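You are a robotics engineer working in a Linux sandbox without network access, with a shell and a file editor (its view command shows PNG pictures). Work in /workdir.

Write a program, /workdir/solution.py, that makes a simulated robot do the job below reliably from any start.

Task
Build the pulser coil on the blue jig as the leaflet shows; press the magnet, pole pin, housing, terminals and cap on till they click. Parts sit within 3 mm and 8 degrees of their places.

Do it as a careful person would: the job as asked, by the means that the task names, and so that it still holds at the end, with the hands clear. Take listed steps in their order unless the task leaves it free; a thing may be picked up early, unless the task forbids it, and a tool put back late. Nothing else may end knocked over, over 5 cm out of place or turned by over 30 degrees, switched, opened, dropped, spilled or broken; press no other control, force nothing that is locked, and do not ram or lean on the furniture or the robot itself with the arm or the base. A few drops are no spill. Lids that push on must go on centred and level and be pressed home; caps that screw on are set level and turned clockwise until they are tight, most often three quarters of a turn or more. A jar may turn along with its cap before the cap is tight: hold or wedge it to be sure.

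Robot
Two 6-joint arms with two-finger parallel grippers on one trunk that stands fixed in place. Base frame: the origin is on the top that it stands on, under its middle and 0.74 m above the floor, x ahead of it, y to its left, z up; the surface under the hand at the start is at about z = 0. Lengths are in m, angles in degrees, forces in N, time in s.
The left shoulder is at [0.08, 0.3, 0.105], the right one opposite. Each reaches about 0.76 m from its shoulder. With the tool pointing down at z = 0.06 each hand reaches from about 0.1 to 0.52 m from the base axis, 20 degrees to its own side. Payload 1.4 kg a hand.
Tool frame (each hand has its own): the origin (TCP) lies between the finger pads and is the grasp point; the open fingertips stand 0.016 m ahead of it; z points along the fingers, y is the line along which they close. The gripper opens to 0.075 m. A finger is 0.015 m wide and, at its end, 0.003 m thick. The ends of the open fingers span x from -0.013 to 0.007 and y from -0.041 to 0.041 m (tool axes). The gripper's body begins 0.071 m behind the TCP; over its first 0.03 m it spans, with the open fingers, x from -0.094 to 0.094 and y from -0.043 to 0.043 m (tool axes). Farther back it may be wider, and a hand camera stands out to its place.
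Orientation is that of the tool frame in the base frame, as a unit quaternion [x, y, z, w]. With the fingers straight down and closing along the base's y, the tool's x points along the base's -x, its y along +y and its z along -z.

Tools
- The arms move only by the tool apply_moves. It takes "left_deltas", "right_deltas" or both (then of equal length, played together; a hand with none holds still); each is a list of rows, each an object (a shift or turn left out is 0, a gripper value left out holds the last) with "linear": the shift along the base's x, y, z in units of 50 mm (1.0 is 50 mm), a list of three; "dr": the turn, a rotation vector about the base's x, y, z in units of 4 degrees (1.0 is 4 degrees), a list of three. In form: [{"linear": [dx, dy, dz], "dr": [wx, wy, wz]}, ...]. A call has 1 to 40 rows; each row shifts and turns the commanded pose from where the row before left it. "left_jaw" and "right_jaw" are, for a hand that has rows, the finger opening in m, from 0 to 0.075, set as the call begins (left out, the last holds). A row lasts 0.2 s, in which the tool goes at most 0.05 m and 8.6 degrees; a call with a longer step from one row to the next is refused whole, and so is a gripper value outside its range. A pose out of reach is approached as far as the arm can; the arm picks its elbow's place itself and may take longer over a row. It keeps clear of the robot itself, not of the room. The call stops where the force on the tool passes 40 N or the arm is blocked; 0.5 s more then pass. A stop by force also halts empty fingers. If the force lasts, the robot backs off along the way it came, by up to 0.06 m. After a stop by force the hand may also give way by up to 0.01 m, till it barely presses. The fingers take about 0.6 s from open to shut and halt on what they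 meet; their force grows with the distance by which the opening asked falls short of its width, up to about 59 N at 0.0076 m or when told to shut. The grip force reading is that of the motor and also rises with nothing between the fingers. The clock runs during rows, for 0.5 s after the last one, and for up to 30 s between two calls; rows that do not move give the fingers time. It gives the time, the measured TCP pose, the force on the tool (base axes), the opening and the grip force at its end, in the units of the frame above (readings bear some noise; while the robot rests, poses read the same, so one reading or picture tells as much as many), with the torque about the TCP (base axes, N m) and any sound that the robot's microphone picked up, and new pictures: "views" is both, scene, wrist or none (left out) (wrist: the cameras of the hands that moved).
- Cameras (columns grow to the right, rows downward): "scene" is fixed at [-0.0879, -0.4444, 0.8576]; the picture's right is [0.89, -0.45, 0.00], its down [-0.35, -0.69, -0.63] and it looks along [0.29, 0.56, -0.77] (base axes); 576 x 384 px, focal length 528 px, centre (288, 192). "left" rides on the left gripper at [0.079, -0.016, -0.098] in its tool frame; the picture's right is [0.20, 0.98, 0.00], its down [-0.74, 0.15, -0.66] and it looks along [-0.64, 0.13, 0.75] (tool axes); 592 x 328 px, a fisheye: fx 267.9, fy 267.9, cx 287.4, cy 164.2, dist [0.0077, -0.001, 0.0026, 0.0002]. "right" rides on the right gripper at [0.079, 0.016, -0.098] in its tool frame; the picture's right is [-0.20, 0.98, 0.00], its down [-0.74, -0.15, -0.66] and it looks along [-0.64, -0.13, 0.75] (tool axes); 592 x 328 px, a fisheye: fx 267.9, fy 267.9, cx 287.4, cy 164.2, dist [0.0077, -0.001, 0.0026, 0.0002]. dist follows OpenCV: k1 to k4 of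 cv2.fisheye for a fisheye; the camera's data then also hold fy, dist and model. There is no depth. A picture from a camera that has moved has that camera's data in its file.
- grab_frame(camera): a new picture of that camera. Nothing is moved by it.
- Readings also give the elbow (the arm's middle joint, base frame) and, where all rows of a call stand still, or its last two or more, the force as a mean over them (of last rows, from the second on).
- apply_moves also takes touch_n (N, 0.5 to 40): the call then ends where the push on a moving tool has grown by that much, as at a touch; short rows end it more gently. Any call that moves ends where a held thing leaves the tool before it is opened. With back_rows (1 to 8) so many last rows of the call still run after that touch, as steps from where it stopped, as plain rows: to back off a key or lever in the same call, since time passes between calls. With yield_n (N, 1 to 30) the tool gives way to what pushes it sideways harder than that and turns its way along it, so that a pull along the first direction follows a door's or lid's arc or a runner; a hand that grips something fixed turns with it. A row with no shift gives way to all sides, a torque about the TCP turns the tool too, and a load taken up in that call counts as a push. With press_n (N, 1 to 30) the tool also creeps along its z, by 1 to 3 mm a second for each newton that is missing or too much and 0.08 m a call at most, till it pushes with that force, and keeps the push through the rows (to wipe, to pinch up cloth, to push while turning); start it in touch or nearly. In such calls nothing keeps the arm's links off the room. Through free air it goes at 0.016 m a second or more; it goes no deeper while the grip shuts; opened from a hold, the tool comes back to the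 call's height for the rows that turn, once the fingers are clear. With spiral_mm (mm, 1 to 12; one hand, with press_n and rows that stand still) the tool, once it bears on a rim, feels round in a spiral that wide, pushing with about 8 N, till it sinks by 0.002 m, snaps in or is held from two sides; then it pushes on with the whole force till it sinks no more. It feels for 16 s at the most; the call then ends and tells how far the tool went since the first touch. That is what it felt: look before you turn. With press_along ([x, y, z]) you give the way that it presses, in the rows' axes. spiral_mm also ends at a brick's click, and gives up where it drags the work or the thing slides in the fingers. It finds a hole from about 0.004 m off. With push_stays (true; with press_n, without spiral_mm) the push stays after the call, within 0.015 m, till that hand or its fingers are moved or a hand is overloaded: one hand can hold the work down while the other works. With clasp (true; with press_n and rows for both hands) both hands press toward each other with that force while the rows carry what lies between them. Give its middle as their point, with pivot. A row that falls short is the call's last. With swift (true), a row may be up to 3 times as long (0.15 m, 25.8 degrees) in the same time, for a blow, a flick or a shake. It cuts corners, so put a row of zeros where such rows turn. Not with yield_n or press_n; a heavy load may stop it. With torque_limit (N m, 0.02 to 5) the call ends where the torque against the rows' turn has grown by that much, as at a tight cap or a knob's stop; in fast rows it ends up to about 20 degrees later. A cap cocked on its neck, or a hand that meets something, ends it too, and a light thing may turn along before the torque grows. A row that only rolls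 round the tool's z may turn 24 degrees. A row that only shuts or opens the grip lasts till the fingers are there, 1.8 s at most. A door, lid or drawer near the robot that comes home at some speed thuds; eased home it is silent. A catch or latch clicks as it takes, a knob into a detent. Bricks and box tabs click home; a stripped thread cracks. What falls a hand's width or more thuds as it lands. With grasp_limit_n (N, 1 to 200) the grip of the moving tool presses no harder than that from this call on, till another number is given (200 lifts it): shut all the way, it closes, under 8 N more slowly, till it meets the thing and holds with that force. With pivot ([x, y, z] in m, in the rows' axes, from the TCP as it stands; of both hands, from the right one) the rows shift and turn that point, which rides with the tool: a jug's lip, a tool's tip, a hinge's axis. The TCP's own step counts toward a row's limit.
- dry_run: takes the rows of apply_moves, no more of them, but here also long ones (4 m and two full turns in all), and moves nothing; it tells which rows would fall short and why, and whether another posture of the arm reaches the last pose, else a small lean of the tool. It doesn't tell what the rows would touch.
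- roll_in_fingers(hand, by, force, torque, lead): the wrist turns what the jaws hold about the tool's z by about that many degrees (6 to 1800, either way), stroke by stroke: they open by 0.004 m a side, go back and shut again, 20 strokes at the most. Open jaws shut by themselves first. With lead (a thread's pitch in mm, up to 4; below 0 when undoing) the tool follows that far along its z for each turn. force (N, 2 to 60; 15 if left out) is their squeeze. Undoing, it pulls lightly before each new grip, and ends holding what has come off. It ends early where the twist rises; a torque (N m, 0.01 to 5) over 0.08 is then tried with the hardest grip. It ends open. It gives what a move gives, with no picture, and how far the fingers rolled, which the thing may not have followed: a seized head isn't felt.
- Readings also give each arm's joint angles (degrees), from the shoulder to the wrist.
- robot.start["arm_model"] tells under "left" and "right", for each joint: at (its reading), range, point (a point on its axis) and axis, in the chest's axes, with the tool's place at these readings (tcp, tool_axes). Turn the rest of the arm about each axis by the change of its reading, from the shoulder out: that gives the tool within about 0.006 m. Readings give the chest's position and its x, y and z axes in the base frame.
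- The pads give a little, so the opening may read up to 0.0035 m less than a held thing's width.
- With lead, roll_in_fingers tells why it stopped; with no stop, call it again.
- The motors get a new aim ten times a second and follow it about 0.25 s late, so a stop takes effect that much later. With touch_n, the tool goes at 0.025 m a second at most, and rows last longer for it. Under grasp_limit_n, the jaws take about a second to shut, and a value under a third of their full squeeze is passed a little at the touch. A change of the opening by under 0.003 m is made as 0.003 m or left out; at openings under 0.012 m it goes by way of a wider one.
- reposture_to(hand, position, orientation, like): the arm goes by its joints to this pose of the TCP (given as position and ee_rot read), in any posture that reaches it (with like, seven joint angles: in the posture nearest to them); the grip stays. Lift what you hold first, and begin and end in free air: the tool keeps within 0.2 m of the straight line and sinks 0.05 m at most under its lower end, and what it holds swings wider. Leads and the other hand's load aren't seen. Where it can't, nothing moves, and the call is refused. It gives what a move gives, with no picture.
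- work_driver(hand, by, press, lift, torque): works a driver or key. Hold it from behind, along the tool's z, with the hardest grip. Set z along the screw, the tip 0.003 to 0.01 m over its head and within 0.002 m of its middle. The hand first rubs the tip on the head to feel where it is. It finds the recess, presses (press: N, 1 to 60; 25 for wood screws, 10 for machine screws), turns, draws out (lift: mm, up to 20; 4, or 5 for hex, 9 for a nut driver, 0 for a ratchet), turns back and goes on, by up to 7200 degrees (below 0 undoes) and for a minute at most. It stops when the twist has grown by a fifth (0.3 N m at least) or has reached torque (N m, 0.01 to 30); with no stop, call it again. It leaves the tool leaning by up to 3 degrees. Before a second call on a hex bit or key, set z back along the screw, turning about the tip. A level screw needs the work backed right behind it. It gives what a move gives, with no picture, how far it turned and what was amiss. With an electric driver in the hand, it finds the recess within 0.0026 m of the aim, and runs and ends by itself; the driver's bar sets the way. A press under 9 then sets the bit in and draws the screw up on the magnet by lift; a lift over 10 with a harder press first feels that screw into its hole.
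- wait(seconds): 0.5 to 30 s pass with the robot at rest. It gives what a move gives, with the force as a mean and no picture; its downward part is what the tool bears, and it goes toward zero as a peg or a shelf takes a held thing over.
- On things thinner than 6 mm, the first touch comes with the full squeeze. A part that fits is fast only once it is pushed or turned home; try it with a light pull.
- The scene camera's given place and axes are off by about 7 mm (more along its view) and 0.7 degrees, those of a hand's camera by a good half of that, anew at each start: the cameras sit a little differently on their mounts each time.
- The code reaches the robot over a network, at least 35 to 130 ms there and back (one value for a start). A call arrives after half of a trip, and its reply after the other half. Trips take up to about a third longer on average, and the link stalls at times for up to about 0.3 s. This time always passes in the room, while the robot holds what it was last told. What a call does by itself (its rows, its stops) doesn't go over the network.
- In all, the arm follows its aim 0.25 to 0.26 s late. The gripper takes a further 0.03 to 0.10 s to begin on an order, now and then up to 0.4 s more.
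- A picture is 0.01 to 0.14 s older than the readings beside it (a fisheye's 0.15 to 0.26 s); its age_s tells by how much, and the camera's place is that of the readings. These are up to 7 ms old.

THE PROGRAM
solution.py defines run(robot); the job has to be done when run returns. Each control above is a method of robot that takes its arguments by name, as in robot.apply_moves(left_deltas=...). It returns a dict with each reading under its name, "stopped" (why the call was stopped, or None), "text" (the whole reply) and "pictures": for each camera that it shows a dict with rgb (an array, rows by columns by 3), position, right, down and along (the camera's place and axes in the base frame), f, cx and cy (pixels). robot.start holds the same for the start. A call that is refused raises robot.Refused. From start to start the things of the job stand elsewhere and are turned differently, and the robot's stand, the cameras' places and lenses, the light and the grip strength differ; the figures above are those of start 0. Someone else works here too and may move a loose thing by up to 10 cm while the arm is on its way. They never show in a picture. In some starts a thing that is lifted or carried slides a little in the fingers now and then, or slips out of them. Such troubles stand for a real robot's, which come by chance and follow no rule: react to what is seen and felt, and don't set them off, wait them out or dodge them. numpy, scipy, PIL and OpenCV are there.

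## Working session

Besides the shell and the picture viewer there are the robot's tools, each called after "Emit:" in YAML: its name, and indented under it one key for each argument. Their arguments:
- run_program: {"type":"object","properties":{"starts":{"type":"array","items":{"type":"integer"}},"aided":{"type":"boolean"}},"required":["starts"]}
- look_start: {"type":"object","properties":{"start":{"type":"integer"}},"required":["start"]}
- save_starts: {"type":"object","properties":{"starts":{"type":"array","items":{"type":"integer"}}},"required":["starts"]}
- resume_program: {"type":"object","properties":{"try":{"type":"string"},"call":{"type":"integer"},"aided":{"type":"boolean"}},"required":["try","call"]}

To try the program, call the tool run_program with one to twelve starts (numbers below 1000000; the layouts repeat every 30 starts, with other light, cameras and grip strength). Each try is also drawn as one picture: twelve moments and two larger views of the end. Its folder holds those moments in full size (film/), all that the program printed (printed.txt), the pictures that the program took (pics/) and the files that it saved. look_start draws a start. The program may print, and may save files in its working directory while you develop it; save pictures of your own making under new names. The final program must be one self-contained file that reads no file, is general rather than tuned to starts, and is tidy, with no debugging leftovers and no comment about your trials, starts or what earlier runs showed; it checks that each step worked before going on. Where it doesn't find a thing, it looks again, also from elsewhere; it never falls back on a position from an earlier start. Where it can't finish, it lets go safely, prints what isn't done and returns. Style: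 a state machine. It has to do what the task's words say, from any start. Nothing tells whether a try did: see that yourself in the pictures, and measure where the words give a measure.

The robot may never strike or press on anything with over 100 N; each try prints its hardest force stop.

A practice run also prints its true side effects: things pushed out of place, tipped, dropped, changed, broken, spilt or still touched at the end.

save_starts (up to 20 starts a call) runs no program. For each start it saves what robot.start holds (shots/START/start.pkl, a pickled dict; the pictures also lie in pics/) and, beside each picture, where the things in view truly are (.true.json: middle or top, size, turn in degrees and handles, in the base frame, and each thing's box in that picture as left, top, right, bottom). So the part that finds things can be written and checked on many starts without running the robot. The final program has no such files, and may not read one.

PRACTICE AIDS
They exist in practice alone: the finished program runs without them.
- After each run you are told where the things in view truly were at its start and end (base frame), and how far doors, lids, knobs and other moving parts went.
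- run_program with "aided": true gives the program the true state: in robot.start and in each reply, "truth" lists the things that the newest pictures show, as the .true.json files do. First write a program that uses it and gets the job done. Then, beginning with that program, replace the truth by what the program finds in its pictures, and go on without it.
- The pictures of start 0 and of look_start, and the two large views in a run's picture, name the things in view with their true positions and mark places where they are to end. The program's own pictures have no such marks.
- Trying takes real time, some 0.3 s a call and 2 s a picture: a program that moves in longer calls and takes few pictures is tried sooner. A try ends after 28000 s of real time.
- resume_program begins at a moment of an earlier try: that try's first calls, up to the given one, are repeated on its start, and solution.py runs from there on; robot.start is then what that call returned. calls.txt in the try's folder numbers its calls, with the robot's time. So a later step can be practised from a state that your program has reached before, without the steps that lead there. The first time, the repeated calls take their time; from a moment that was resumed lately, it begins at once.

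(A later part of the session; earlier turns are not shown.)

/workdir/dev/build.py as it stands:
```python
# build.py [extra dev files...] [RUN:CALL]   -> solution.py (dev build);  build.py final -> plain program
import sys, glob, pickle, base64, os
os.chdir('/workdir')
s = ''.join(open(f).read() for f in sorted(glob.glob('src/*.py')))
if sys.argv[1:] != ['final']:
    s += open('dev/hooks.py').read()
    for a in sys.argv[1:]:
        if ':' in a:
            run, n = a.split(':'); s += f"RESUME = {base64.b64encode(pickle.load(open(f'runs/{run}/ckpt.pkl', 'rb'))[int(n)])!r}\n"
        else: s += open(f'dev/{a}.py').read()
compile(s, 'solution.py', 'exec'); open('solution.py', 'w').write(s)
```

```bash
cd /workdir && cat dev/hooks.py && cat src/i_job.py | head -260
```

```text
import pickle, time, traceback
np.set_printoptions(precision=1, suppress=True, linewidth=170)
U = np.r_[[1e3] * 3, [57.3] * 3]
class Recorder:
    def __init__(self, robot):
        self.robot, self.start, self.Refused = robot, robot.start, robot.Refused
        self.file = open('log.pkl', 'wb'); pickle.dump(('start', {}, dict(robot.start)), self.file); self.truth = robot.start.get('truth'); self.n = 0; self.t0 = time.time(); self.all = list(self.truth or [])
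    def __getattr__(self, name):
        def f(**kw):
            if self.n > 1100 or time.time() - self.t0 > 2700: raise RuntimeError('dev cap')
            r = getattr(self.robot, name)(**kw)
            self.n += 1
            if not isinstance(self.robot, Replay): pickle.dump((name, kw, dict(r)), self.file); self.file.flush()
            if r.get('truth') and r.get('pictures'):
                self.truth = r['truth']
                self.all = [t for t in self.all if not any(u['name'] == t['name'] and (('terminal' not in t['name'] and 'plug' not in t['name']) or norm(np.subtract(u['centre'], t['centre'])) < .01) for u in self.truth)] + self.truth
            extra = [l for l in r['text'].split('\n') if not l.startswith(('left_', 'right_', 'chest', 'clock', 'stops so far', 'pictures')) and 'joints allow' not in l]
            if extra and (name != 'dry_run' or 'short by' in r['text']) and name != 'grab_frame': dbg('    ##', name, r.get('stopped') or '', ' | '.join(extra)[:300 if name != 'dry_run' else 120])
            return r
        return f
def readlog(path):
    f = open(path, 'rb'); L = pickle.load(f)
    if isinstance(L, list): return L
    L = [L]
    with suppress(EOFError, pickle.UnpicklingError):
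        while True: L.append(pickle.load(f))
    return L
class Replay:
    class Refused(Exception): pass
    class End(BaseException): pass
    def __init__(self, path):
        self.log = readlog(path); self.start = self.log[0][2]; self.i = 0
    def __getattr__(self, name):
        def f(**kw):
            self.i += 1
            if self.i >= len(self.log) or self.log[self.i][0] != name: raise Replay.End(f'{self.i} {name}')
            return self.log[self.i][2]
        return f
REC = JOB = None; LINES = []; SHOTS = []; LAST = [None]; VIEWS = []
def dbg(*a):
    LINES.append(f'[{REC.n}] ' + ' '.join(f'{x:.2f}' if isinstance(x, float) else ' '.join(str(x).split(' ')) for x in a))
NAMES = {'bracket': 'coil bracket', 'magnet': 'round magnet', 'pole pin': 'pole pin', 'bobbin': 'wound bobbin', 'housing': 'coil housing', 'terminal': 'green terminal', 'cap': 'red pole cap'}
def truth_of(kind, near):
    c = [t for t in REC.truth or [] if t['name'] == NAMES[kind.name]]
    return min(c, key=lambda t: norm(t['centre'] - near)) if c else None
def true_jig():
    yp = min([t for t in REC.all if t['name'] == 'yellow plug'], key=lambda t: t['centre'][1])['centre']
    return np.array([yp[0] - .061, yp[1] - .322, JIG_TOP])
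_match = match
def match(view, shape, expected, ways, blockers, *a, **k):
    m = _match(view, shape, expected, ways, blockers, *a, **k)
    LAST[0] = (m, expected, blockers)
    return m
_photo = Cell.photo
def photo(self, arm):
    v = _photo(self, arm); v.n = REC.n; VIEWS.append([v.n, v.pose, arm.opening, inverse(arm.camera.local()), STATE[0], JOB.kind.name if len(self.built) < 8 else ''])
    return v
Cell.photo = photo
_sight = Cell.sight
def sight(self, arm, view, thing, *a, **k):
    r = _sight(self, arm, view, thing, *a, **k)
    m, e, bl = LAST[0]; VIEWS[-1][1] = view.pose
    name = thing.kind.name if thing.kind else 'jig' if thing is self.jig else 'fingers'
    if m:
        s = ''
        if thing.kind:
            p = thing.pose(); t = truth_of(thing.kind, p[:3, 3]); j = self.jig.pose()[:3, 3]
            s = f' at {(p[:3, 3] - j * [1, 1, 0]) * 1e3} tilt {tilt_of(p) / DEG:.1f}' + (f" true {(t['centre'] - true_jig() * [1, 1, 0]) * 1e3} {t['tilt']}" if t else '')
        dbg(f'  {arm.name[0]} see', name, 'ok' if r else 'NO', f'sc {m.score:.2f} sh {m.share:.2f} su {m.surprise:.0f}', gap(view.pose @ e, view.pose @ m.place) * U, s)
        SHOTS.append((REC.n, getattr(view, 'n', 0), arm.name, name, bool(r), m.score, Outline(view, thing.shape, m.place, bl).at.astype(np.float32), m.place))
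    else: dbg(f'  {arm.name[0]} see', name, 'out of view')
    return r
Cell.sight = sight
STATE = ['']
def _wrap(cls, name, after=None, before=None):
    f = getattr(cls, name)
    def g(self, *a, **k):
        if before: before(self, *a, **k)
        try: r = f(self, *a, **k)
        except Setback as s:
            if before: dbg('!!! setback', s)
            raise
        if after: after(self, r, *a, **k)
        return r
    setattr(cls, name, g)
import io, zlib, base64
CKPT = {}; RESUME = None
class _P(pickle.Pickler):
    def persistent_id(self, o):
        if o is REC: return ('g', 'REC')
        if isinstance(o, type) and globals().get(o.__name__) is o and o.__module__ == __name__: return ('g', o.__name__)
        for i, (k, _) in enumerate(STEPS):
            if o is k: return ('k', i)
            if o is k.shape: return ('s', i)
        if isinstance(o, Shape): return ('j', 0) if o is JIG else ('g', 'STRAP') if o is STRAP else ('g', 'RIG') if o is RIG else ('b', BOARDS.index(o)) if o in BOARDS else ('f', 0)
class _U(pickle.Unpickler):
    def persistent_load(self, p):
        return globals()[p[1]] if p[0] == 'g' else STEPS[p[1]][0] if p[0] == 'k' else STEPS[p[1]][0].shape if p[0] == 's' else JIG if p[0] == 'j' else BOARDS[p[1]] if p[0] == 'b' else finger_shape(20)
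def _save(n):
    b = io.BytesIO(); _P(b).dump((n, JOB, REC.all)); CKPT[REC.n] = zlib.compress(b.getvalue())
def _enter(n):
    def f(self):
        if n == STATE[0] == 'INSERT': return
        STATE[0] = n; _save(n); dbg('==', n, self.kind.name if len(self.cell.built) < 8 else '', f'cpu {time.process_time():.0f}')
    return f
def _state(tag):
    j = JOB; a = j.arm
    dbg('   ', tag, 'off', j.off_seat() * U, 'F', a.force, 'lag', (gap(a.reading, a.aim) * U)[:3], 'w', a.opening * 1e3)
def install():
    for s in State:
        if hasattr(Job, s.name.lower()): _wrap(Job, s.name.lower(), before=_enter(s.name))
    _wrap(Arm, 'lower', lambda s, r, *a: _state('lowered') if STATE[0] not in ('GRASP', 'SET_DOWN') else dbg('    floor', r, 'tips', apply(s.pose(), FINGERTIP)[:, 2] * 1e3, s.force, s.lag * 1e3))
    _wrap(Job, 'check_grip', lambda s, r: STATE[0] == 'GRASP' and dbg('    grip', s.arm.opening * 1e3, s.arm.value('gripper_force'), '' if s.arm.held else gap(s.part.pose() @ s.plan.grip, s.arm.pose()) * U))
    _wrap(Arm, 'push', lambda s, r, j, p, f: _state(f'push {f}'))
    _wrap(Finder, 'leads', lambda s, r, k, c: r and r[0].merit > -.12 and dbg('    lead', k.name, *[f'{l.merit:.2f} {((l.place[:3, 3] - JOB.cell.jig.position * [1, 1, 0]) * 1e3).round()} t{tilt_of(l.place) / DEG:.0f}' + (f' h{bearing(l.place[:3, 2]) / DEG:.0f}' if l.place[2, 2] < .5 else '') for l in r[:3] if l.merit > -.12]))
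    _wrap(Finder, 'find_boards', lambda s, r: dbg('    boards', len(s.cell.boards), 'rig', s.cell.rig and ((apply(s.cell.rig.pose(), s.cell.rig.shape.corners[[0, -1]]) - s.cell.jig.position)[:, :2].ravel() * 1e3).round()))
    _wrap(Planner, 'best', lambda s, p: dbg('  plan', p.arm.name, 'at', s.place[:3, 3] * 1e3, 'tilt', round(tilt_of(s.place) / DEG), 'lean', round(np.arcsin((s.place @ p.grip)[2, 0]) / DEG), 'heading', round(bearing((s.place @ p.grip)[:3, 1]) / DEG - 90), 'w', round(p.width * 1e3), round(p.opening * 1e3), 'cost', float(p.cost), 'risk', float(s.risk(s.place @ p.grip, p.width, p.opening)),
        *(('seat heading', round(bearing((s.seat @ p.hold)[:3, 1]) / DEG - 90)) if p.hold is not None else ('spot', p.spot[:3, 3] * 1e3, round(np.arcsin(p.spot[2, 0]) / DEG)))))
def run(robot):
    global REC, JOB
    REC = Recorder(robot); t0 = time.time(); install()
    try:
        if RESUME:
            n, JOB, REC.all = _U(io.BytesIO(zlib.decompress(base64.b64decode(RESUME)))).load()
            for a in JOB.cell.arms: a.fingers.shape = a.finger_shape()
            JOB.find_jig = lambda: (JOB.__dict__.pop('find_jig'), State[n])[1]
        else: JOB = Job(REC)
        JOB.run()
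    except Exception: dbg(traceback.format_exc()); print(LINES[-1][-300:])
    finally:
        dbg(f'real {time.time() - t0:.0f} s cpu {time.process_time():.0f}')
        pickle.dump(CKPT, open('ckpt.pkl', 'wb'))
        pickle.dump(SHOTS, open('shots.pkl', 'wb')); pickle.dump((VIEWS, JOB.cell.jig and JOB.cell.jig.pose()), open('views.pkl', 'wb')); open('dbg.txt', 'w').write('\n'.join(LINES) + '\n')
# --------------------------------------------------------------------------------- the job

class State(Enum):
    FIND_JIG = auto()
    CALIBRATE = auto()
    SURVEY = auto()
    INSPECT = auto()
    GRASP = auto()
    SET_DOWN = auto()
    CARRY = auto()
    INSERT = auto()
    PRESS = auto()
    RELEASE = auto()
    CHECK = auto()
    TAMP = auto()
    UNDO = auto()
    EASE_OUT = auto()
    RECOVER = auto()
    FINISH = auto()
    END = auto()


class Job:
    """The state machine. Each state is the method of its name, which returns the next state."""

    MOST_SETBACKS = 12  # for one step
    MOST_LANDINGS = 28  # in search of a seat
    BRACKET_PLAY = spread((0.8, 0.8, 0.1), (0.1, 0.1, 1.2))
    CLOSE_LOOKS = (0.17, 10), (0.2, -12), (0.22, 28)  # distance and lean

    def __init__(self, robot):
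        self.cell = Cell(robot)
        self.part = self.plan = None
        self.leads, self.visited, self.failed, self.landings = [], [], [], []
        self.setbacks = self.surveys = self.searches = self.carries = self.presses = 0
        self.refusals = self.undoings = 0

    def run(self):
        state = State.FIND_JIG
        while state is not State.END:
            try:
                state = getattr(self, state.name.lower())()
            except (Setback, ValueError) as setback:  # the latter comes of a fit that breaks down
                print(f"{self.kind.name}: {setback}")
                state = self.once_more(State.RECOVER)

    def once_more(self, state):
        self.setbacks += 1
        return state if self.setbacks <= self.MOST_SETBACKS else State.FINISH

    # What the states share

    @property
    def missing(self):
        return [kind for kind, _ in STEPS[len(self.cell.built):]]

    @property
    def kind(self):
        return self.missing[0]

    @property
    def arm(self):
        return self.plan.arm

    @property
    def clicked(self):
        return self.cell.link.clicks > sum(part.kind.clicks for part in self.cell.built)

    @property
    def unsure(self):
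        """The parts that may need a push on their tops: this step's and, after a pop, all that stick out."""
        return [self.part] + [part for part in self.cell.built if self.cell.link.popped and part.kind in (PIN, TERMINAL)]

    @property
    def gripping(self):
        return max(self.plan.width - 4 * MM, 0.8 * MM) < self.arm.opening < self.plan.width + 1.5 * MM

    def check_grip(self):
        if not self.gripping:
            raise Setback("it isn't between the fingers as it should be")

    def seat(self):
        """Where the part of this step belongs."""
        cell = self.cell
        kind, along = STEPS[len(cell.built)]
        base = [cell.jig, *(part for part in cell.built if not part.kind.round)][-1].pose()
        height = cell.jig.position[2] + kind.seat + kind.height / 2
        return pose([*apply(base, AHEAD * along)[:2], height], turn(UP * bearing(base[:3, 0])))

    def off_seat(self):
        return gap(self.seat(), self.part.pose())

    @property
    def sunk(self):
        off = self.off_seat()
        return self.kind.travel and off[2] < min(0.6 * self.kind.travel, 3.6 * MM) and norm(off[:2]) < 5 * MM

    def above_seat(self, height):
        """The tool's pose that holds the part this high over its seat."""
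        return shifted(self.seat(), UP * height) @ inverse(self.part.local())

    def rests_on_rim(self):
        self.check_grip()
        self.cell.touches(self.part, self.kind.shape.corners, JIG_TOP + self.kind.seat + self.kind.travel)

    def watch(self, carried=False):
        """Look at the work, and at the part in the hand, which may have slid."""
        cell, arm = self.cell, self.arm
        view = cell.photo(arm)
        cell.sight(arm, view, cell.jig, 0.5)
        if carried:
            cell.sight_carried(arm, view)
        elif arm.held:
            cell.belief.loosen(arm.held, spread((0.2, 0, 0.3), 0))
            cell.sight(arm, view, arm.held, 0.4)
        for part in cell.built:
            if part.kind is BRACKET:
                cell.belief.fade(part, 0.95)
            if not part.kind.round:
                cell.sight(arm, view, part)
        return view

    def let_go(self, opening):
        """Open the fingers and draw them up off the part."""
        arm, part = self.arm, self.part
        if arm.held:
            part.put(part.pose(), spread(1.5, 3))
            arm.held = None
        arm.set_jaw(opening)
        top = apply(part.pose(), part.shape.corners)[:, 2].max()
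        arm.lift(max(top - apply(arm.pose(), FINGERTIP)[:, 2].min(), 0) + 12 * MM)

    def expect_part(self):
        """Note that the part should lie about where it was last known to be."""
        self.leads.append(Lead(self.kind, self.part.pose(), 1.0))

    # The states

    def find_jig(self):
        """The scene camera shows the jig; if it doesn't, the hands look for it."""
        cell = self.cell

        def views():
            if not self.setbacks:
                yield View(cell.link.robot.start["pictures"]["scene"])
            cell.park()
            if self.setbacks % 2 == 0:
                yield View(cell.link.call("grab_frame", camera="scene")["pictures"]["scene"])
            for arm, x in product(cell.arms, (0.25, 0.35)):
                yield cell.look_at(arm, AHEAD * x, 0.25, 15, 5 * self.setbacks)

        for view in filter(None, views()):
            if (place := spot_jig(view)) is not None:
                cell.add_jig(place)
                return State.CALIBRATE
        raise Setback("the jig is nowhere to be seen")

    def calibrate(self):
        """Look at the jig from several sides, to learn where the hands and their cameras truly are."""
        cell = self.cell
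        for arm in cell.arms:
            seen = 0
            for station in ((0.23, 12, 0), (0.19, -10, -45), (0.2, 25, -30), (0.19, -5, 40)):
                if view := cell.look_at(arm, cell.jig.position, *station):
                    cell.sight(arm, view, arm.fingers)
                    if not seen:
                        cell.glimpse_jig(arm, view)
                    seen += bool(cell.sight(arm, view, cell.jig, 0.5))
            if seen < 3 - self.setbacks // 2:
                raise Setback(f"the {arm.name} hand doesn't see the jig where it seemed to be")
        return State.SURVEY

    def survey(self):
        """Look over the whole bench for the parts, each time from other places."""
        cell, stations = self.cell, []
        middle = cell.jig.position * [1, 1, 0]
        aside = towards(2.4 * self.surveys) * 0.04 * bool(self.surveys)
        self.surveys += 1
        for arm in cell.arms[::-1]:
            stations += [(arm, middle + aside + [x, y * arm.side, 0], 0.25, lean) for x, y, lean in
                         ((-0.13, 0.06, 5), (0, 0.05, 15), (0.11, 0.06, 22), (0.11, 0.21, 20), (0, 0.23, 8))]
            stations.append((arm, arm.chain.foot + aside + towards(-0.6 * arm.side) * 0.17, 0.23, -12))
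        cell.boards, cell.loose, self.leads, self.visited = [], [], [], []
        finder = Finder(cell, list(cell.look_around(stations)), spread(2.5, 0.5), grid(middle, SURVEYED))
        cell.bench = finder.bench()
        finder.find_boards()
        for kind in sorted(self.missing, key=PLAINEST_FIRST.index):
            leads = finder.leads(kind, 5)
            self.leads += leads[:3 + 2 * self.searches]
            if leads and leads[0].merit > Lead.LIKELY:
                cell.add_loose(kind, leads[0].place)
        return State.INSPECT

    @property
    def enough(self):
        """A doubtful find counts only once the whole bench has been searched for a better one."""
        return Lead.LIKELY * (1 if self.searches else 0.5)

    def best_lead(self):
        leads = [lead for lead in self.leads if lead.kind is self.kind and lead.promise > self.enough]
        return max(leads, key=lambda lead: lead.promise) if leads and len(self.visited) < 8 else None

    def inspect(self):
        """Take a close look at where the next part seems to lie, and at all that lies around it."""
        cell, lead = self.cell, self.best_lead()
        if not lead:
            self.searches += 1
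            raise Setback("it isn't in sight")
        point = np.minimum(lead.place[:3, 3], [1, 1, 0.03])
        self.visited.append(point)
        arms = sorted(cell.arms, key=lambda arm: abs(norm(point - arm.chain.foot) - 0.33))
        stations = [(arm, point, distance, lean, swing + 15 * np.sin(2.4 * self.setbacks))
                    for (distance, lean), arm, swing in product(self.CLOSE_LOOKS, arms, (-25, 25, -55, 55, 0))]
        views = list(islice(cell.look_around(stations), 2 + (self.setbacks > 1)))
        self.leads.remove(lead)
        if not views:
            raise Setback("no hand can get a close look at it")
        finder = Finder(cell, views, spread(1.5, 0.3), grid(point, (0.07, 0.07)))
        for board in cell.boards:
            finder.refit(board, spread((4, 4, 0.1), (0.05, 0.05, 1)))
        finder.lay_out()
        self.leads = [other for other in self.leads if other.kind is not self.kind or not other.near(point, 0.02)]
        older = list(self.leads)
        for found, part in self.take_stock(finder, lead)[::(-1) ** (self.setbacks // 2)]:
            if found.kind is self.kind and found.near(point, 0.03) and found.merit > self.enough:
                self.part = part
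                return State.GRASP if found.merit > 0 or lead.inspected or found is self.best_lead() else State.INSPECT
        self.leads = [other for other in self.leads if other not in older or other.kind is not self.kind
                      or other.merit > min(lead.merit - 0.08, 0)]
        return State.INSPECT

    def take_stock(self, finder, lead):
        """Find anew the parts that lie around a lead. One whose two ends look alike is taken
        not to have turned round."""
        cell, finds = self.cell, []
        stale = [part for part in cell.loose if lead.near(part.position, 0.06)]
        cell.loose = [part for part in cell.loose if part not in stale]
        for kind in sorted(self.missing, key=PLAINEST_FIRST.index):
            leads = finder.leads(kind, 4 if kind is self.kind else 2)
            if found := max(leads, key=lambda each: each.merit + 0.05 * each.near(self.visited[-1], 0.02), default=None):
                if kind in REVERSIBLE and found.place[:3, 2] @ lead.place[:3, 2] < -0.3 and kind is lead.kind:
                    found.place = turned_over(found.place)
                found.inspected = any(found.near(spot, 0.03) for spot in self.visited)
                self.leads.append(found)
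                same = [part for part in stale if part.kind is kind and found.near(part.position, 0.02)]
                if found.merit > (Lead.LIKELY if same or kind is self.kind else 0.05):
                    stale = [part for part in stale if part not in same]
                    finds.append((found, cell.add_loose(kind, found.place)))
        cell.loose += [part for part in stale if part.kind is not self.kind and not self.setbacks]
        return finds

    def grasp(self):
        cell, part = self.cell, self.part
        plan = self.plan = Planner(cell, part, self.seat(), self.failed, self.setbacks).best()
        arm = plan.arm

        def above(height):
            tool = part.pose() @ plan.grip
            return shifted(tool, unit(UP - tool[:3, 1] * tool[2, 1]) * height)
```

```bash
cd /workdir && sed -n 260,500p src/i_job.py
```

```text
        self.failed.append(above(0))
        rise = apply(part.pose(), part.shape.corners)[:, 2].max() - apply(above(0), FINGERTIP)[:, 2].min()
        cell.go(arm, above(rise + 12 * MM), jaw=plan.opening + 15 * MM)
        if not cell.sight(arm, self.watch() if cell.jig.distance(part.position) < 0.05 else cell.photo(arm), part):
            raise Setback("it isn't where it was")
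        arm.move([above(rise + 3 * MM)], pace=0.005, rest=2, jaw=plan.opening)
        arm.settle(above(rise + 3 * MM), 0.7 * MM, 3)
        arm.nudge(gap(arm.pose(), above(2 * MM)), pace=0.004)
        cell.sight(arm, cell.photo(arm), part)
        if part.kind.round:
            self.feel_floor(above(0))
        arm.settle(above(0), 0.6 * MM, 5)
        short = gap(above(0), arm.pose())
        if norm(short[:2]) > 3 * MM or short[2] > min(0.6 * rise, 6 * MM):
            raise Setback("the fingers don't get down beside it")
        arm.nudge(UP * max(arm.lag - 5 * MM, 0), rest=7, jaw=0, grasp_limit_n=45)
        if not self.gripping:
            arm.set_jaw(plan.opening)
            raise Setback("the fingers don't get hold of it")
        self.leads = [lead for lead in self.leads if lead.kind is not part.kind or not lead.near(part.position, 0.01)]
        self.visited, self.landings, self.searches, self.carries = [], [], 0, 0
        slip = gap(inverse(plan.grip), inverse(arm.pose()) @ part.pose()) * [1, 0, 1, 0, 1, 0]
        part.put(shifted(inverse(plan.grip if plan.hold is None else plan.hold), slip),
                 spread((0.8, 0.3, 1.2), (0.7, 2, 0.7)), arm)
        cell.loose.remove(part)
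        arm.held = part
        if self.clicked:
            return State.EASE_OUT if part.kind is MAGNET and self.refusals else State.RELEASE
        arm.lift(0.02)
        self.check_grip()
        return State.SET_DOWN if plan.hold is None else State.CARRY

    def feel_floor(self, tool):
        """Touch the surface beside the part, as pictures tell too little of a small part's distance."""
        cell, arm = self.cell, self.arm
        floor = self.part.shape.lowest(self.part.pose())
        drop = apply(tool, FINGERTIP)[:, 2].min() - floor
        if cell.risk(shifted(tool, UP * (1.5 * MM - drop)), arm.points(), self.part) < 2.5:
            arm.settle(tool, 1.2 * MM, 2)
            if arm.lower(drop + 7 * MM) and abs(apply(arm.pose(), FINGERTIP)[:, 2].min() - floor - 1.5 * MM) < 5 * MM:
                cell.touches(arm, FINGERTIP, floor)
            arm.nudge(UP * (arm.lag + drop), pace=0.004)

    def set_down(self):
        """Put the part on the bench, to take it anew from there. A spot that was tried counts as taken."""
        cell, arm, part = self.cell, self.arm, self.part
        spot, self.plan = self.plan.spot, replace(self.plan, hold=None, spot=None)
        if spot is None:
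            spot = Planner(cell, part, self.seat()).put_away(self.plan)
        cell.add_loose(part.kind, spot @ part.local())
        cell.go(arm, shifted(spot, UP * 8 * MM), pace=0.02)
        arm.lower(20 * MM)
        arm.nudge(UP * (arm.lag - MM), pace=0.004)
        self.let_go(self.plan.width + 20 * MM)
        self.expect_part()
        if part.kind is PIN and self.refusals >= 3 and self.undoings < 2:
            return State.UNDO
        return self.once_more(State.INSPECT)

    def carry(self):
        """Bring the part over its seat. A small one first touches the rim, which tells its height."""
        cell, arm, kind = self.cell, self.arm, self.kind
        self.carries += 1
        self.landings, self.presses = [], 0
        across = unit(self.above_seat(0)[:3, 1] * [1, 1, 0])
        aside = across * np.copysign(5 * MM, across @ (cell.jig.position - self.seat()[:3, 3]))
        aside *= kind.round and kind.travel > 0
        cell.go(arm, shifted(self.above_seat(kind.travel + 12 * MM), aside), pace=0.02)
        self.check_grip()
        self.watch(carried=True)
        goal = shifted(self.above_seat(kind.travel + 5 * MM), aside)
        arm.move([goal], pace=0.004, rest=1)
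        arm.settle(goal, 1.5 * MM, 2)
        if kind.round and arm.lower(14 * MM):
            if abs(self.off_seat()[2] - kind.travel - MM) > 4 * MM:  # it isn't held as it seemed to be
                cell.belief.reset(self.part, spread((1.5, 0.3, 4), (0.7, 2, 0.7)))
            self.rests_on_rim()
        self.watch()
        return State.INSERT

    def insert(self):
        """Set the part on its seat. While it lands on a rim, lift it a little and try beside that,
        farther and farther from the middle."""
        arm, kind, landings = self.arm, self.kind, self.landings
        if self.clicked:
            return State.PRESS
        if len(landings) == self.MOST_LANDINGS:
            raise Setback("it doesn't go into its seat")
        misses = sum(height < min(landings) + 5 * MM for height in landings)
        aside = np.r_[towards(2.4 * misses), UP * np.sin(1.7 * misses)] * spread(0.5, 0.4) * np.sqrt(max(misses - 2, 0))
        goal = shifted(self.above_seat(self.off_seat()[2] + 2 * MM if landings else kind.travel + 5 * MM), aside)
        lifted = shifted(arm.aim, UP * (arm.lag + 1.5 * MM + goal[2, 3] - arm.pose()[2, 3]))
        arm.send([lifted, shifted(lifted, gap(arm.pose(), goal) * [1, 1, 0, 1, 1, 1] * 0.8)], pace=0.004, rest=1)
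        if not landings:
            arm.settle(goal, 0.8 * MM, 2)
        if arm.lower(self.off_seat()[2] + 4 * MM) and kind is PIN:
            self.rests_on_rim()
        landings.append(self.off_seat()[2])
        self.check_grip()
        if self.sunk:
            return State.PRESS
        if len(landings) % 3 == 1 or kind is PIN:
            self.watch()
        if kind.guided or kind.travel and len(landings) < 9:
            return State.INSERT
        return State.PRESS if norm(self.off_seat()[:2] - aside[:2]) < 1.4 * MM else State.INSERT

    def press(self):
        """Push the part down, harder and harder till it clicks."""
        arm, part, kind = self.arm, self.part, self.kind
        joints, point = arm.joints, part.position if arm.held else apply(arm.pose(), FINGERTIP.mean(0))
        self.presses += 1
        for force in (10, 17, 23, 29) if kind.clicks else (6,):
            arm.push(joints, point, force)
            if self.clicked:
                break
        arm.push(joints, point, 1)
        if self.clicked or not arm.held:
            return State.RELEASE
        if self.plan.steep:
            part.place = turned_over(part.place)
            raise Setback("it doesn't click with this end down")
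        if self.presses >= (2 if kind is PIN else 6):
            self.refusals += kind is PIN
            raise Setback("it doesn't click")
        return State.RELEASE if kind.guided else State.INSERT

    def release(self):
        self.let_go(self.plan.width + 6 * MM)
        return State.CHECK

    def check(self):
        """A part is home once it has clicked or, if it isn't one that clicks, is seen in its seat."""
        cell, part, kind = self.cell, self.part, self.kind
        part.put(self.seat(), spread(0.3, 0.4) if self.clicked else spread(1.5, (3, 3, 0.01 if kind.round else 2)))
        cell.loose.append(part)
        seen = cell.sight(self.arm, self.watch(), part, 0.4)
        if not (seen or self.clicked):
            stations = [(self.arm, part.position, 0.17, 10, swing) for swing in (-30, 30, 0)]
            seen = any(cell.sight(self.arm, view.evened, part, 0.33) for view in cell.look_around(stations))
        seated = seen and norm(self.off_seat()[:3]) < (4 if kind.clicks else 2.8) * MM and tilt_of(part.pose()) < 7 * DEG
        cell.loose.remove(part)
        if self.clicked or seated and not kind.clicks:
            base = cell.built[0] if cell.built else cell.jig
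            part.put(inverse(base.pose()) @ self.seat(), spread(0.3, 0.4) if cell.built else self.BRACKET_PLAY, base)
            cell.link.popped &= not kind.clicks
            cell.built.append(part)
            self.failed, self.setbacks, self.refusals = [], 0, 0
            return State.INSPECT if self.missing else State.FINISH
        self.expect_part()
        if not seated:
            raise Setback("it doesn't sit right")
        if self.presses <= 2 * len(self.unsure) and kind is not PIN:
            return State.TAMP
        self.part = cell.add_loose(kind, turned_over(self.seat()) if kind in REVERSIBLE else self.seat())
        return self.once_more(State.GRASP)

    def tamp(self):
        """Press on a part's top with the shut fingertips."""
        cell, arm, part = self.cell, self.arm, self.unsure[self.presses % len(self.unsure)]

        def above(height):
            place = self.seat() if part is self.part else part.pose()
            top = apply(place, [0 if part.kind.round else 13 * MM, 0, part.kind.height / 2 + height])
            return hand_pose(top, bearing(top - arm.chain.foot)) @ pose(-FINGERTIP.mean(0))

        cell.go(arm, above(15 * MM), jaw=0)
        self.watch()
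        arm.settle(above(7 * MM), 0.6 * MM)
        arm.lower(12 * MM)
        return State.PRESS

    def undo(self):
        """The pin won't click on a magnet that is upside down, so go back to the magnet."""
        self.failed, self.setbacks = [], 0
        self.undoings += 1
        self.leads = [lead for lead in self.leads if lead.kind is not MAGNET]
        self.part = self.cell.add_loose(MAGNET, self.cell.built.pop().pose())
        return State.GRASP

    def ease_out(self):
        """Rock the part till it pops out of its seat, to turn it over on the bench."""
        arm, start = self.arm, self.arm.pose()
        for angle in np.array([16, -16, 19, -19, 22, -22, 25, -25]) * DEG:
            with suppress(Setback):  # the jerk of the pop may stop the arm
                arm.move([arm.within_reach(shifted(start, np.r_[0, 0, 0, self.seat()[:3, 1] * angle]))], rest=2)
            if not self.clicked:
                self.part.place, self.refusals = turned_over(self.part.place), 0
                arm.lift(0.02)
                return State.SET_DOWN
            if arm.stopped:
                break
        arm.move([start], rest=2)
        raise Setback("it doesn't come out")

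    def recover(self):
        """Get clear after a setback, and take the step up again from where that is possible."""
        cell = self.cell
        if not cell.bench:
            return State.FIND_JIG
        if self.plan and self.clicked:
            return State.RELEASE
        if self.plan and self.arm.held:
            self.arm.set_jaw(0)
            if self.gripping:
                self.arm.lift(0.015)
                onward = self.plan.hold is not None and self.carries < 2 and not self.landings
                return State.CARRY if onward else State.SET_DOWN
            self.let_go(self.plan.width + 6 * MM)
            if norm(self.off_seat()[:2]) < 4 * MM:
                return State.CHECK
            self.expect_part()
        for arm in cell.arms:
            if arm.pose()[2, 3] < 0.06:
                arm.lift(0.065 - arm.pose()[2, 3])
        return State.INSPECT if self.best_lead() else State.SURVEY

    def finish(self):
        """Put down what is still held, take the hands away and tell what isn't done."""
        if self.plan and self.arm.held:
            with suppress(Setback):
                self.set_down()
            if self.arm.held:
                with suppress(Setback):
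                    self.arm.lower(0.2)
                    self.let_go(self.plan.width + 10 * MM)
        with suppress(Setback):
            self.cell.park()
        print("Not done: " + ", ".join(kind.name for kind in self.missing) if self.missing else "The coil is built.")
        return State.END


def run(robot):
    Job(robot).run()
```

```bash
cd /workdir && python3 dev/build.py && wc -l solution.py && ls runs | tail -5 && free -m && df -h /workdir | tail -1
```

```text
2252 solution.py
030_start204
030_start206
030_start207
030_start224
031_start204
               total        used        free      shared  buff/cache   available
Mem:            3984         315        3734          13         116        3669
Swap:              0           0           0
/dev/vda        252G   12G   70G  14% /
```

Emit:
run_program:
  starts: [241,240,242,243,248,250,252,253,265,268]
  aided: true

```text
start 241: the program ran to its end; ended at 592 s after 452 calls; force stops 0; side effects: none; picture: runs/032_start241/film.png
truly, at the start (base frame, m): coil bracket middle [0.392, -0.068, 0.006], turned 28.0 degrees; wound bobbin middle [0.425, -0.141, 0.007], turned 24.0 degrees; round magnet middle [0.355, -0.006, 0.005], turned -88.0 degrees; pole pin middle [0.085, 0.052, 0.013], turned -124.0 degrees; coil housing middle [0.27, -0.379, 0.023], turned 85.0 degrees; green terminal middle [0.306, -0.008, 0.013], turned -82.0 degrees; green terminal middle [0.219, 0.011, 0.013], turned -177.0 degrees; red pole cap middle [0.348, 0.102, 0.015], turned -72.0 degrees; yellow plug middle [0.351, 0.288, 0.007], turned -90.0 degrees; white plug middle [0.351, 0.352, 0.007], turned -90.0 degrees; yellow plug middle [0.351, 0.232, 0.007], turned -90.0 degrees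; short parts board middle [0.318, -0.294, 0.009], turned -76.0 degrees; white plug middle [0.351, 0.408, 0.007], turned -90.0 degrees; yellow lead middle [0.235, 0.26, 0.003]; green plug middle [0.351, 0.47, 0.006], turned -90.0 degrees; white lead middle [0.235, 0.38, 0.003]
truly, at the end (base frame, m): coil bracket middle [0.29, -0.09, 0.022], turned 90.0 degrees; coil housing middle [0.29, -0.09, 0.038], turned 90.0 degrees; green terminal middle [0.29, -0.075, 0.059], turned -37.0 degrees; green terminal middle [0.29, -0.106, 0.059], turned -148.0 degrees; red pole cap middle [0.29, -0.09, 0.06], turned -134.0 degrees; short parts board middle [0.318, -0.294, 0.009], turned -76.0 degrees; white lead middle [0.235, 0.38, 0.003]; white plug middle [0.351, 0.352, 0.007], turned -90.0 degrees; yellow plug middle [0.351, 0.288, 0.007], turned -90.0 degrees; white plug middle [0.351, 0.408, 0.007], turned -90.0 degrees; yellow lead middle [0.235, 0.26, 0.003]; long parts board middle [0.317, 0.105, 0.005], turned -77.0 degrees; coil leaflet middle [0.567, -0.069, 0.133], turned -88.0 degrees
The coil is built.

start 240: the program ran to its end; ended at 710 s after 544 calls; force stops 0; side effects: none; picture: runs/032_start240/film.png
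truly, at the start (base frame, m): coil bracket middle [0.356, 0.044, 0.006], turned 43.0 degrees; wound bobbin middle [0.378, -0.063, 0.007], turned -23.0 degrees; round magnet middle [0.114, 0.117, 0.005], turned -72.0 degrees; pole pin middle [0.078, 0.064, 0.013], turned 85.0 degrees; coil housing middle [0.136, 0.055, 0.015], turned -18.0 degrees; green terminal middle [0.291, 0.019, 0.013], turned 136.0 degrees; green terminal middle [0.154, -0.055, 0.013], turned 174.0 degrees; red pole cap middle [0.379, 0.135, 0.006], turned 41.0 degrees; yellow plug middle [0.301, 0.332, 0.007], turned -90.0 degrees; yellow plug middle [0.301, 0.388, 0.007], turned -90.0 degrees; white plug middle [0.301, 0.452, 0.007], turned -90.0 degrees; long parts board middle [0.25, 0.18, 0.005], turned -90.0 degrees; yellow lead middle [0.185, 0.36, 0.003]; white plug middle [0.301, 0.508, 0.007], turned -90.0 degrees; white lead middle [0.185, 0.48, 0.003]; green plug middle [0.301, 0.57, 0.006], turned -90.0 degrees
truly, at the end (base frame, m): coil bracket middle [0.24, 0.01, 0.022], turned 90.0 degrees; coil housing middle [0.24, 0.01, 0.038], turned -89.0 degrees; green terminal middle [0.239, 0.025, 0.059], turned -150.0 degrees; green terminal middle [0.24, -0.006, 0.059], turned 157.0 degrees; red pole cap middle [0.24, 0.009, 0.06], turned 27.0 degrees; yellow plug middle [0.301, 0.332, 0.007], turned -90.0 degrees; yellow plug middle [0.301, 0.388, 0.007], turned -90.0 degrees; yellow lead middle [0.185, 0.36, 0.003]; white plug middle [0.301, 0.452, 0.007], turned -90.0 degrees; white lead middle [0.185, 0.48, 0.003]; long parts board middle [0.25, 0.18, 0.005], turned -90.0 degrees; green plug middle [0.301, 0.57, 0.006], turned -90.0 degrees; short parts board middle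 [0.144, -0.126, 0.009], turned -104.0 degrees; wiring chart middle [0.54, 0.6, 0.18], turned -90.0 degrees; coil leaflet middle [0.519, 0.01, 0.133], turned -90.0 degrees
The coil is built.

start 242: the program ran to its end; ended at 689 s after 492 calls; force stops 0; side effects: none; picture: runs/032_start242/film.png
truly, at the start (base frame, m): coil bracket middle [0.432, 0.03, 0.006], turned -14.0 degrees; wound bobbin middle [0.488, 0.097, 0.007], turned 101.0 degrees; round magnet middle [0.398, 0.213, 0.005], turned -139.0 degrees; pole pin middle [0.324, 0.175, 0.022], turned 158.0 degrees; coil housing middle [0.212, -0.026, 0.015], turned -96.0 degrees; green terminal middle [0.219, -0.091, 0.013], turned 110.0 degrees; green terminal middle [0.269, -0.106, 0.013], turned 97.0 degrees; red pole cap middle [0.527, -0.313, 0.006], turned 83.0 degrees; yellow plug middle [0.401, 0.282, 0.007], turned -90.0 degrees; yellow plug middle [0.401, 0.338, 0.007], turned -90.0 degrees; white plug middle [0.401, 0.402, 0.007], turned -90.0 degrees; short parts board middle [0.34, -0.21, 0.009], turned -90.0 degrees; yellow lead middle [0.285, 0.31, 0.003]; white plug middle [0.401, 0.458, 0.007], turned -90.0 degrees; white lead middle [0.285, 0.43, 0.003]; long parts board middle [0.271, 0.118, 0.005], turned -88.0 degrees
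truly, at the end (base frame, m): coil bracket middle [0.34, -0.04, 0.022], turned -90.0 degrees; wound bobbin middle [0.34, -0.039, 0.043], turned -168.0 degrees; pole pin middle [0.34, -0.04, 0.046], turned 160.0 degrees; coil housing middle [0.34, -0.04, 0.038], turned -91.0 degrees; green terminal middle [0.34, -0.024, 0.059], turned 139.0 degrees; green terminal middle [0.339, -0.055, 0.059], turned 138.0 degrees; red pole cap middle [0.34, -0.04, 0.06], turned -128.0 degrees; yellow lead middle [0.285, 0.31, 0.003]; white lead middle [0.285, 0.43, 0.003]; yellow plug middle [0.401, 0.338, 0.007], turned -90.0 degrees; white plug middle [0.401, 0.402, 0.007], turned -90.0 degrees; yellow plug middle [0.401, 0.282, 0.007], turned -90.0 degrees; short parts board middle [0.34, -0.21, 0.009], turned -90.0 degrees; white plug middle [0.401, 0.458, 0.007], turned -90.0 degrees; green plug middle [0.401, 0.52, 0.006], turned -90.0 degrees; long parts board middle [0.271, 0.118, 0.005], turned -88.0 degrees
The coil is built.

start 243: the program ran to its end; ended at 656 s after 455 calls; force stops 0; side effects: none; picture: runs/032_start243/film.png
truly, at the start (base frame, m): coil bracket middle [0.449, -0.041, 0.006], turned 49.0 degrees; wound bobbin middle [0.227, 0.083, 0.007], turned -135.0 degrees; round magnet middle [0.407, 0.037, 0.005], turned -105.0 degrees; pole pin middle [0.425, 0.141, 0.022], turned -135.0 degrees; coil housing middle [0.289, -0.226, 0.024], turned 79.0 degrees; green terminal middle [0.323, 0.151, 0.022], turned 40.0 degrees; green terminal middle [0.479, -0.107, 0.013], turned -71.0 degrees; red pole cap middle [0.197, -0.002, 0.006], turned 22.0 degrees; yellow plug middle [0.401, 0.332, 0.007], turned -90.0 degrees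; yellow plug middle [0.401, 0.388, 0.007], turned -90.0 degrees; long parts board middle [0.358, 0.205, 0.005], turned -91.0 degrees; short parts board middle [0.364, -0.199, 0.009], turned -95.0 degrees; yellow lead middle [0.285, 0.36, 0.003]; white plug middle [0.401, 0.452, 0.007], turned -90.0 degrees; white plug middle [0.401, 0.508, 0.007], turned -90.0 degrees; white lead middle [0.285, 0.48, 0.003]
truly, at the end (base frame, m): coil bracket middle [0.34, 0.01, 0.022], turned 90.0 degrees; coil housing middle [0.34, 0.01, 0.038], turned 90.0 degrees; green terminal middle [0.34, 0.026, 0.059], turned -18.0 degrees; green terminal middle [0.34, -0.005, 0.059], turned -55.0 degrees; red pole cap middle [0.34, 0.011, 0.06], turned -6.0 degrees; long parts board middle [0.358, 0.205, 0.005], turned -91.0 degrees; short parts board middle [0.364, -0.199, 0.009], turned -95.0 degrees
The coil is built.

start 248: the program ran to its end; ended at 626 s after 478 calls; force stops 0; side effects: none; picture: runs/032_start248/film.png
truly, at the start (base frame, m): coil bracket middle [0.469, -0.04, 0.006], turned -93.0 degrees; wound bobbin middle [0.413, -0.12, 0.007], turned -140.0 degrees; round magnet middle [0.184, 0.082, 0.005], turned -103.0 degrees; pole pin middle [0.489, 0.148, 0.013], turned -140.0 degrees; coil housing middle [0.247, -0.014, 0.015], turned -50.0 degrees; green terminal middle [0.269, -0.072, 0.013], turned 11.0 degrees; green terminal middle [0.243, -0.127, 0.022], turned -57.0 degrees; red pole cap middle [0.185, -0.042, 0.006], turned -27.0 degrees; yellow plug middle [0.401, 0.332, 0.007], turned -90.0 degrees; yellow plug middle [0.401, 0.388, 0.007], turned -90.0 degrees; long parts board middle [0.35, 0.18, 0.005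], turned -90.0 degrees; yellow lead middle [0.285, 0.36, 0.003]; white plug middle [0.401, 0.452, 0.007], turned -90.0 degrees; short parts board middle [0.258, -0.19, 0.009], turned -89.0 degrees; white plug middle [0.401, 0.508, 0.007], turned -90.0 degrees; white lead middle [0.285, 0.48, 0.003]
truly, at the end (base frame, m): coil bracket middle [0.34, 0.01, 0.022], turned -90.0 degrees; pole pin middle [0.34, 0.01, 0.046], turned -114.0 degrees; coil housing middle [0.34, 0.01, 0.038], turned -90.0 degrees; green terminal middle [0.34, 0.025, 0.059], turned 68.0 degrees; green terminal middle [0.34, -0.006, 0.059], turned -14.0 degrees; red pole cap middle [0.34, 0.01, 0.06], turned 2.0 degrees; yellow lead middle [0.285, 0.36, 0.003]; yellow plug middle [0.401, 0.332, 0.007], turned -90.0 degrees; yellow plug middle [0.401, 0.388, 0.007], turned -90.0 degrees; white lead middle [0.285, 0.48, 0.003]; short parts board middle [0.258, -0.19, 0.009], turned -89.0 degrees; long parts board middle [0.35, 0.18, 0.005], turned -90.0 degrees; green plug middle [0.401, 0.57, 0.006], turned -90.0 degrees; wiring chart middle [0.64, 0.6, 0.18], turned -90.0 degrees
The coil is built.

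start 250: the program ran to its end; ended at 637 s after 485 calls; force stops 0; side effects: none; picture: runs/032_start250/film.png
truly, at the start (base frame, m): coil bracket middle [0.152, -0.039, 0.006], turned -129.0 degrees; wound bobbin middle [0.42, 0.022, 0.007], turned -128.0 degrees; round magnet middle [0.43, 0.107, 0.005], turned -124.0 degrees; pole pin middle [0.433, -0.165, 0.013], turned 4.0 degrees; coil housing middle [0.349, -0.119, 0.02], turned 134.0 degrees; green terminal middle [0.287, -0.294, 0.013], turned 34.0 degrees; green terminal middle [0.425, -0.021, 0.013], turned 2.0 degrees; red pole cap middle [0.413, -0.12, 0.006], turned 69.0 degrees; yellow plug middle [0.351, 0.282, 0.007], turned -90.0 degrees; yellow plug middle [0.351, 0.338, 0.007], turned -90.0 degrees; white plug middle [0.351, 0.402, 0.007], turned -90.0 degrees; short parts board middle [0.277, -0.208, 0.009], turned -90.0 degrees; yellow lead middle [0.235, 0.31, 0.003]; white plug middle [0.351, 0.458, 0.007], turned -90.0 degrees; long parts board middle [0.3, 0.13, 0.005], turned -90.0 degrees; white lead middle [0.235, 0.43, 0.003]
truly, at the end (base frame, m): coil bracket middle [0.29, -0.04, 0.022], turned -90.0 degrees; wound bobbin middle [0.29, -0.039, 0.043], turned -97.0 degrees; pole pin middle [0.29, -0.04, 0.046], turned -28.0 degrees; coil housing middle [0.29, -0.04, 0.038], turned 89.0 degrees; green terminal middle [0.29, -0.024, 0.059], turned 119.0 degrees; green terminal middle [0.29, -0.055, 0.059], turned -1.0 degrees; red pole cap middle [0.29, -0.04, 0.06], turned 81.0 degrees; yellow plug middle [0.351, 0.338, 0.007], turned -90.0 degrees; short parts board middle [0.277, -0.208, 0.009], turned -90.0 degrees; long parts board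 middle [0.3, 0.13, 0.005], turned -90.0 degrees; coil leaflet middle [0.569, -0.04, 0.133], turned -90.0 degrees
The coil is built.

start 252: the program ran to its end; ended at 670 s after 482 calls; force stops 0; side effects: none; picture: runs/032_start252/film.png
truly, at the start (base frame, m): coil bracket middle [0.276, 0.194, 0.015], turned 42.0 degrees; wound bobbin middle [0.152, -0.039, 0.007], turned 171.0 degrees; round magnet middle [0.384, -0.058, 0.005], turned 42.0 degrees; pole pin middle [0.436, 0.045, 0.013], turned -107.0 degrees; coil housing middle [0.408, -0.137, 0.015], turned 83.0 degrees; green terminal middle [0.347, -0.032, 0.013], turned 33.0 degrees; green terminal middle [0.301, 0.077, 0.017], turned 87.0 degrees; red pole cap middle [0.323, -0.262, 0.006], turned -132.0 degrees; yellow plug middle [0.351, 0.332, 0.007], turned -90.0 degrees; yellow plug middle [0.351, 0.388, 0.007], turned -90.0 degrees; long parts board middle [0.291, 0.205, 0.005], turned -97.0 degrees; white plug middle [0.351, 0.452, 0.007], turned -90.0 degrees; yellow lead middle [0.235, 0.36, 0.003]; short parts board middle [0.29, -0.16, 0.009], turned -90.0 degrees; white plug middle [0.351, 0.508, 0.007], turned -90.0 degrees; white lead middle [0.235, 0.48, 0.003]
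truly, at the end (base frame, m): coil bracket middle [0.29, 0.01, 0.022], turned -90.0 degrees; coil housing middle [0.29, 0.01, 0.038], turned 91.0 degrees; green terminal middle [0.29, 0.025, 0.059], turned 92.0 degrees; green terminal middle [0.29, -0.006, 0.059], turned 72.0 degrees; red pole cap middle [0.29, 0.01, 0.06], turned -43.0 degrees; yellow lead middle [0.235, 0.36, 0.003]; yellow plug middle [0.351, 0.332, 0.007], turned -90.0 degrees; yellow plug middle [0.351, 0.388, 0.007], turned -90.0 degrees; long parts board middle [0.291, 0.205, 0.005], turned -97.0 degrees; white lead middle [0.235, 0.48, 0.003]; short parts board middle [0.29, -0.16, 0.009], turned -90.0 degrees; coil leaflet middle [0.564, 0.069, 0.133], turned -92.0 degrees; wiring chart middle [0.59, 0.6, 0.18], turned -90.0 degrees
The coil is built.

start 253: the program ran to its end; ended at 748 s after 546 calls; force stops 0; side effects: none; picture: runs/032_start253/film.png
truly, at the start (base frame, m): coil bracket middle [0.129, 0.076, 0.015], turned 38.0 degrees; wound bobbin middle [0.185, 0.047, 0.016], turned -164.0 degrees; round magnet middle [0.454, -0.177, 0.005], turned 151.0 degrees; pole pin middle [0.387, 0.156, 0.013], turned -11.0 degrees; coil housing middle [0.447, -0.017, 0.015], turned -8.0 degrees; green terminal middle [0.428, -0.066, 0.013], turned -28.0 degrees; red pole cap middle [0.428, -0.125, 0.006], turned -72.0 degrees; yellow plug middle [0.401, 0.282, 0.007], turned -90.0 degrees; yellow plug middle [0.401, 0.338, 0.007], turned -90.0 degrees; white plug middle [0.401, 0.402, 0.007], turned -90.0 degrees; short parts board middle [0.34, -0.21, 0.009], turned -90.0 degrees; yellow lead middle [0.285, 0.31, 0.003]; white plug middle [0.401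, 0.458, 0.007], turned -90.0 degrees; white lead middle [0.285, 0.43, 0.003]; green plug middle [0.401, 0.52, 0.006], turned -90.0 degrees; long parts board middle [0.225, 0.082, 0.005], turned -126.0 degrees
truly, at the end (base frame, m): coil bracket middle [0.34, -0.039, 0.022], turned 90.0 degrees; wound bobbin middle [0.339, -0.04, 0.043], turned -122.0 degrees; coil housing middle [0.34, -0.039, 0.038], turned -90.0 degrees; green terminal middle [0.34, -0.024, 0.059], turned 166.0 degrees; green terminal middle [0.34, -0.055, 0.059], turned -13.0 degrees; red pole cap middle [0.34, -0.04, 0.06], turned -27.0 degrees; yellow lead middle [0.285, 0.31, 0.003]; white lead middle [0.285, 0.43, 0.003]; yellow plug middle [0.401, 0.338, 0.007], turned -90.0 degrees; yellow plug middle [0.401, 0.282, 0.007], turned -90.0 degrees; short parts board middle [0.34, -0.21, 0.009], turned -90.0 degrees; long parts board middle [0.225, 0.082, 0.005], turned -126.0 degrees; wiring chart middle [0.64, 0.55, 0.18], turned -90.0 degrees; coil leaflet middle [0.606, -0.084, 0.133], turned -90.0 degrees
magnet: it isn't where it was
bobbin: the right arm was stopped
The coil is built.

start 265: the program ran to its end; ended at 735 s after 520 calls; force stops 0; side effects: none; picture: runs/032_start265/film.png
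truly, at the start (base frame, m): coil bracket middle [0.341, 0.065, 0.006], turned 23.0 degrees; wound bobbin middle [0.25, 0.292, 0.007], turned 82.0 degrees; round magnet middle [0.155, 0.051, 0.005], turned -116.0 degrees; pole pin middle [0.207, -0.06, 0.005], turned 86.0 degrees; coil housing middle [0.319, 0.146, 0.024], turned -144.0 degrees; green terminal middle [0.127, -0.185, 0.013], turned 81.0 degrees; green terminal middle [0.352, -0.115, 0.013], turned -44.0 degrees; red pole cap middle [0.171, 0.087, 0.006], turned -136.0 degrees; yellow plug middle [0.301, 0.332, 0.007], turned -90.0 degrees; yellow plug middle [0.301, 0.388, 0.007], turned -90.0 degrees; white plug middle [0.301, 0.452, 0.007], turned -90.0 degrees; long parts board middle [0.25, 0.18, 0.005], turned -90.0 degrees; short parts board middle [0.24, -0.16, 0.009], turned -90.0 degrees; yellow lead middle [0.185, 0.36, 0.003]; white plug middle [0.301, 0.508, 0.007], turned -90.0 degrees; white lead middle [0.185, 0.48, 0.003]
truly, at the end (base frame, m): coil bracket middle [0.24, 0.01, 0.022], turned -90.0 degrees; coil housing middle [0.24, 0.01, 0.038], turned -90.0 degrees; green terminal middle [0.24, 0.025, 0.059], turned 139.0 degrees; green terminal middle [0.24, -0.006, 0.059], turned -1.0 degrees; red pole cap middle [0.24, 0.01, 0.06], turned -166.0 degrees; yellow plug middle [0.301, 0.332, 0.007], turned -90.0 degrees; yellow lead middle [0.185, 0.36, 0.003]; white lead middle [0.185, 0.48, 0.003]; long parts board middle [0.25, 0.18, 0.005], turned -90.0 degrees; short parts board middle [0.24, -0.16, 0.009], turned -90.0 degrees; green plug middle [0.301, 0.57, 0.006], turned -90.0 degrees; wiring chart middle [0.54, 0.6, 0.18], turned -90.0 degrees; coil leaflet middle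 [0.515, 0.015, 0.133], turned -89.0 degrees
The coil is built.

start 268: the program ran to its end; ended at 786 s after 564 calls; force stops 0; side effects: none; picture: runs/032_start268/film.png
truly, at the start (base frame, m): coil bracket middle [0.295, 0.084, 0.015], turned -91.0 degrees; wound bobbin middle [0.222, 0.092, 0.016], turned -8.0 degrees; round magnet middle [0.319, 0.243, 0.005], turned 35.0 degrees; pole pin middle [0.413, 0.04, 0.005], turned 73.0 degrees; coil housing middle [0.419, -0.214, 0.015], turned 89.0 degrees; green terminal middle [0.385, -0.323, 0.013], turned 157.0 degrees; green terminal middle [0.359, -0.122, 0.013], turned 47.0 degrees; red pole cap middle [0.29, -0.309, 0.006], turned 129.0 degrees; yellow plug middle [0.351, 0.282, 0.007], turned -90.0 degrees; yellow plug middle [0.351, 0.338, 0.007], turned -90.0 degrees; white plug middle [0.351, 0.402, 0.007], turned -90.0 degrees; short parts board middle [0.29, -0.21, 0.009], turned -90.0 degrees; yellow lead middle [0.235, 0.31, 0.003]; white plug middle [0.351, 0.458, 0.007], turned -90.0 degrees; long parts board middle [0.299, 0.118, 0.005], turned -97.0 degrees; white lead middle [0.235, 0.43, 0.003]
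truly, at the end (base frame, m): coil bracket middle [0.29, -0.04, 0.022], turned -90.0 degrees; wound bobbin middle [0.29, -0.04, 0.043], turned -25.0 degrees; round magnet middle [0.29, -0.04, 0.028], turned 1.0 degrees; pole pin middle [0.29, -0.04, 0.046], turned 58.0 degrees; coil housing middle [0.29, -0.04, 0.038], turned 90.0 degrees; green terminal middle [0.29, -0.055, 0.059], turned -116.0 degrees; green terminal middle [0.29, -0.024, 0.059], turned 104.0 degrees; red pole cap middle [0.29, -0.04, 0.06], turned -143.0 degrees; yellow lead middle [0.235, 0.31, 0.003]; yellow plug middle [0.351, 0.338, 0.007], turned -90.0 degrees; white plug middle [0.351, 0.402, 0.007], turned -90.0 degrees; white lead middle [0.235, 0.43, 0.003]; yellow plug middle [0.351, 0.282, 0.007], turned -90.0 degrees; short parts board middle [0.29, -0.21, 0.009], turned -90.0 degrees; long parts board middle [0.299, 0.118, 0.005], turned -97.0 degrees; wiring chart middle [0.59, 0.55, 0.18], turned -90.0 degrees
The coil is built.
```

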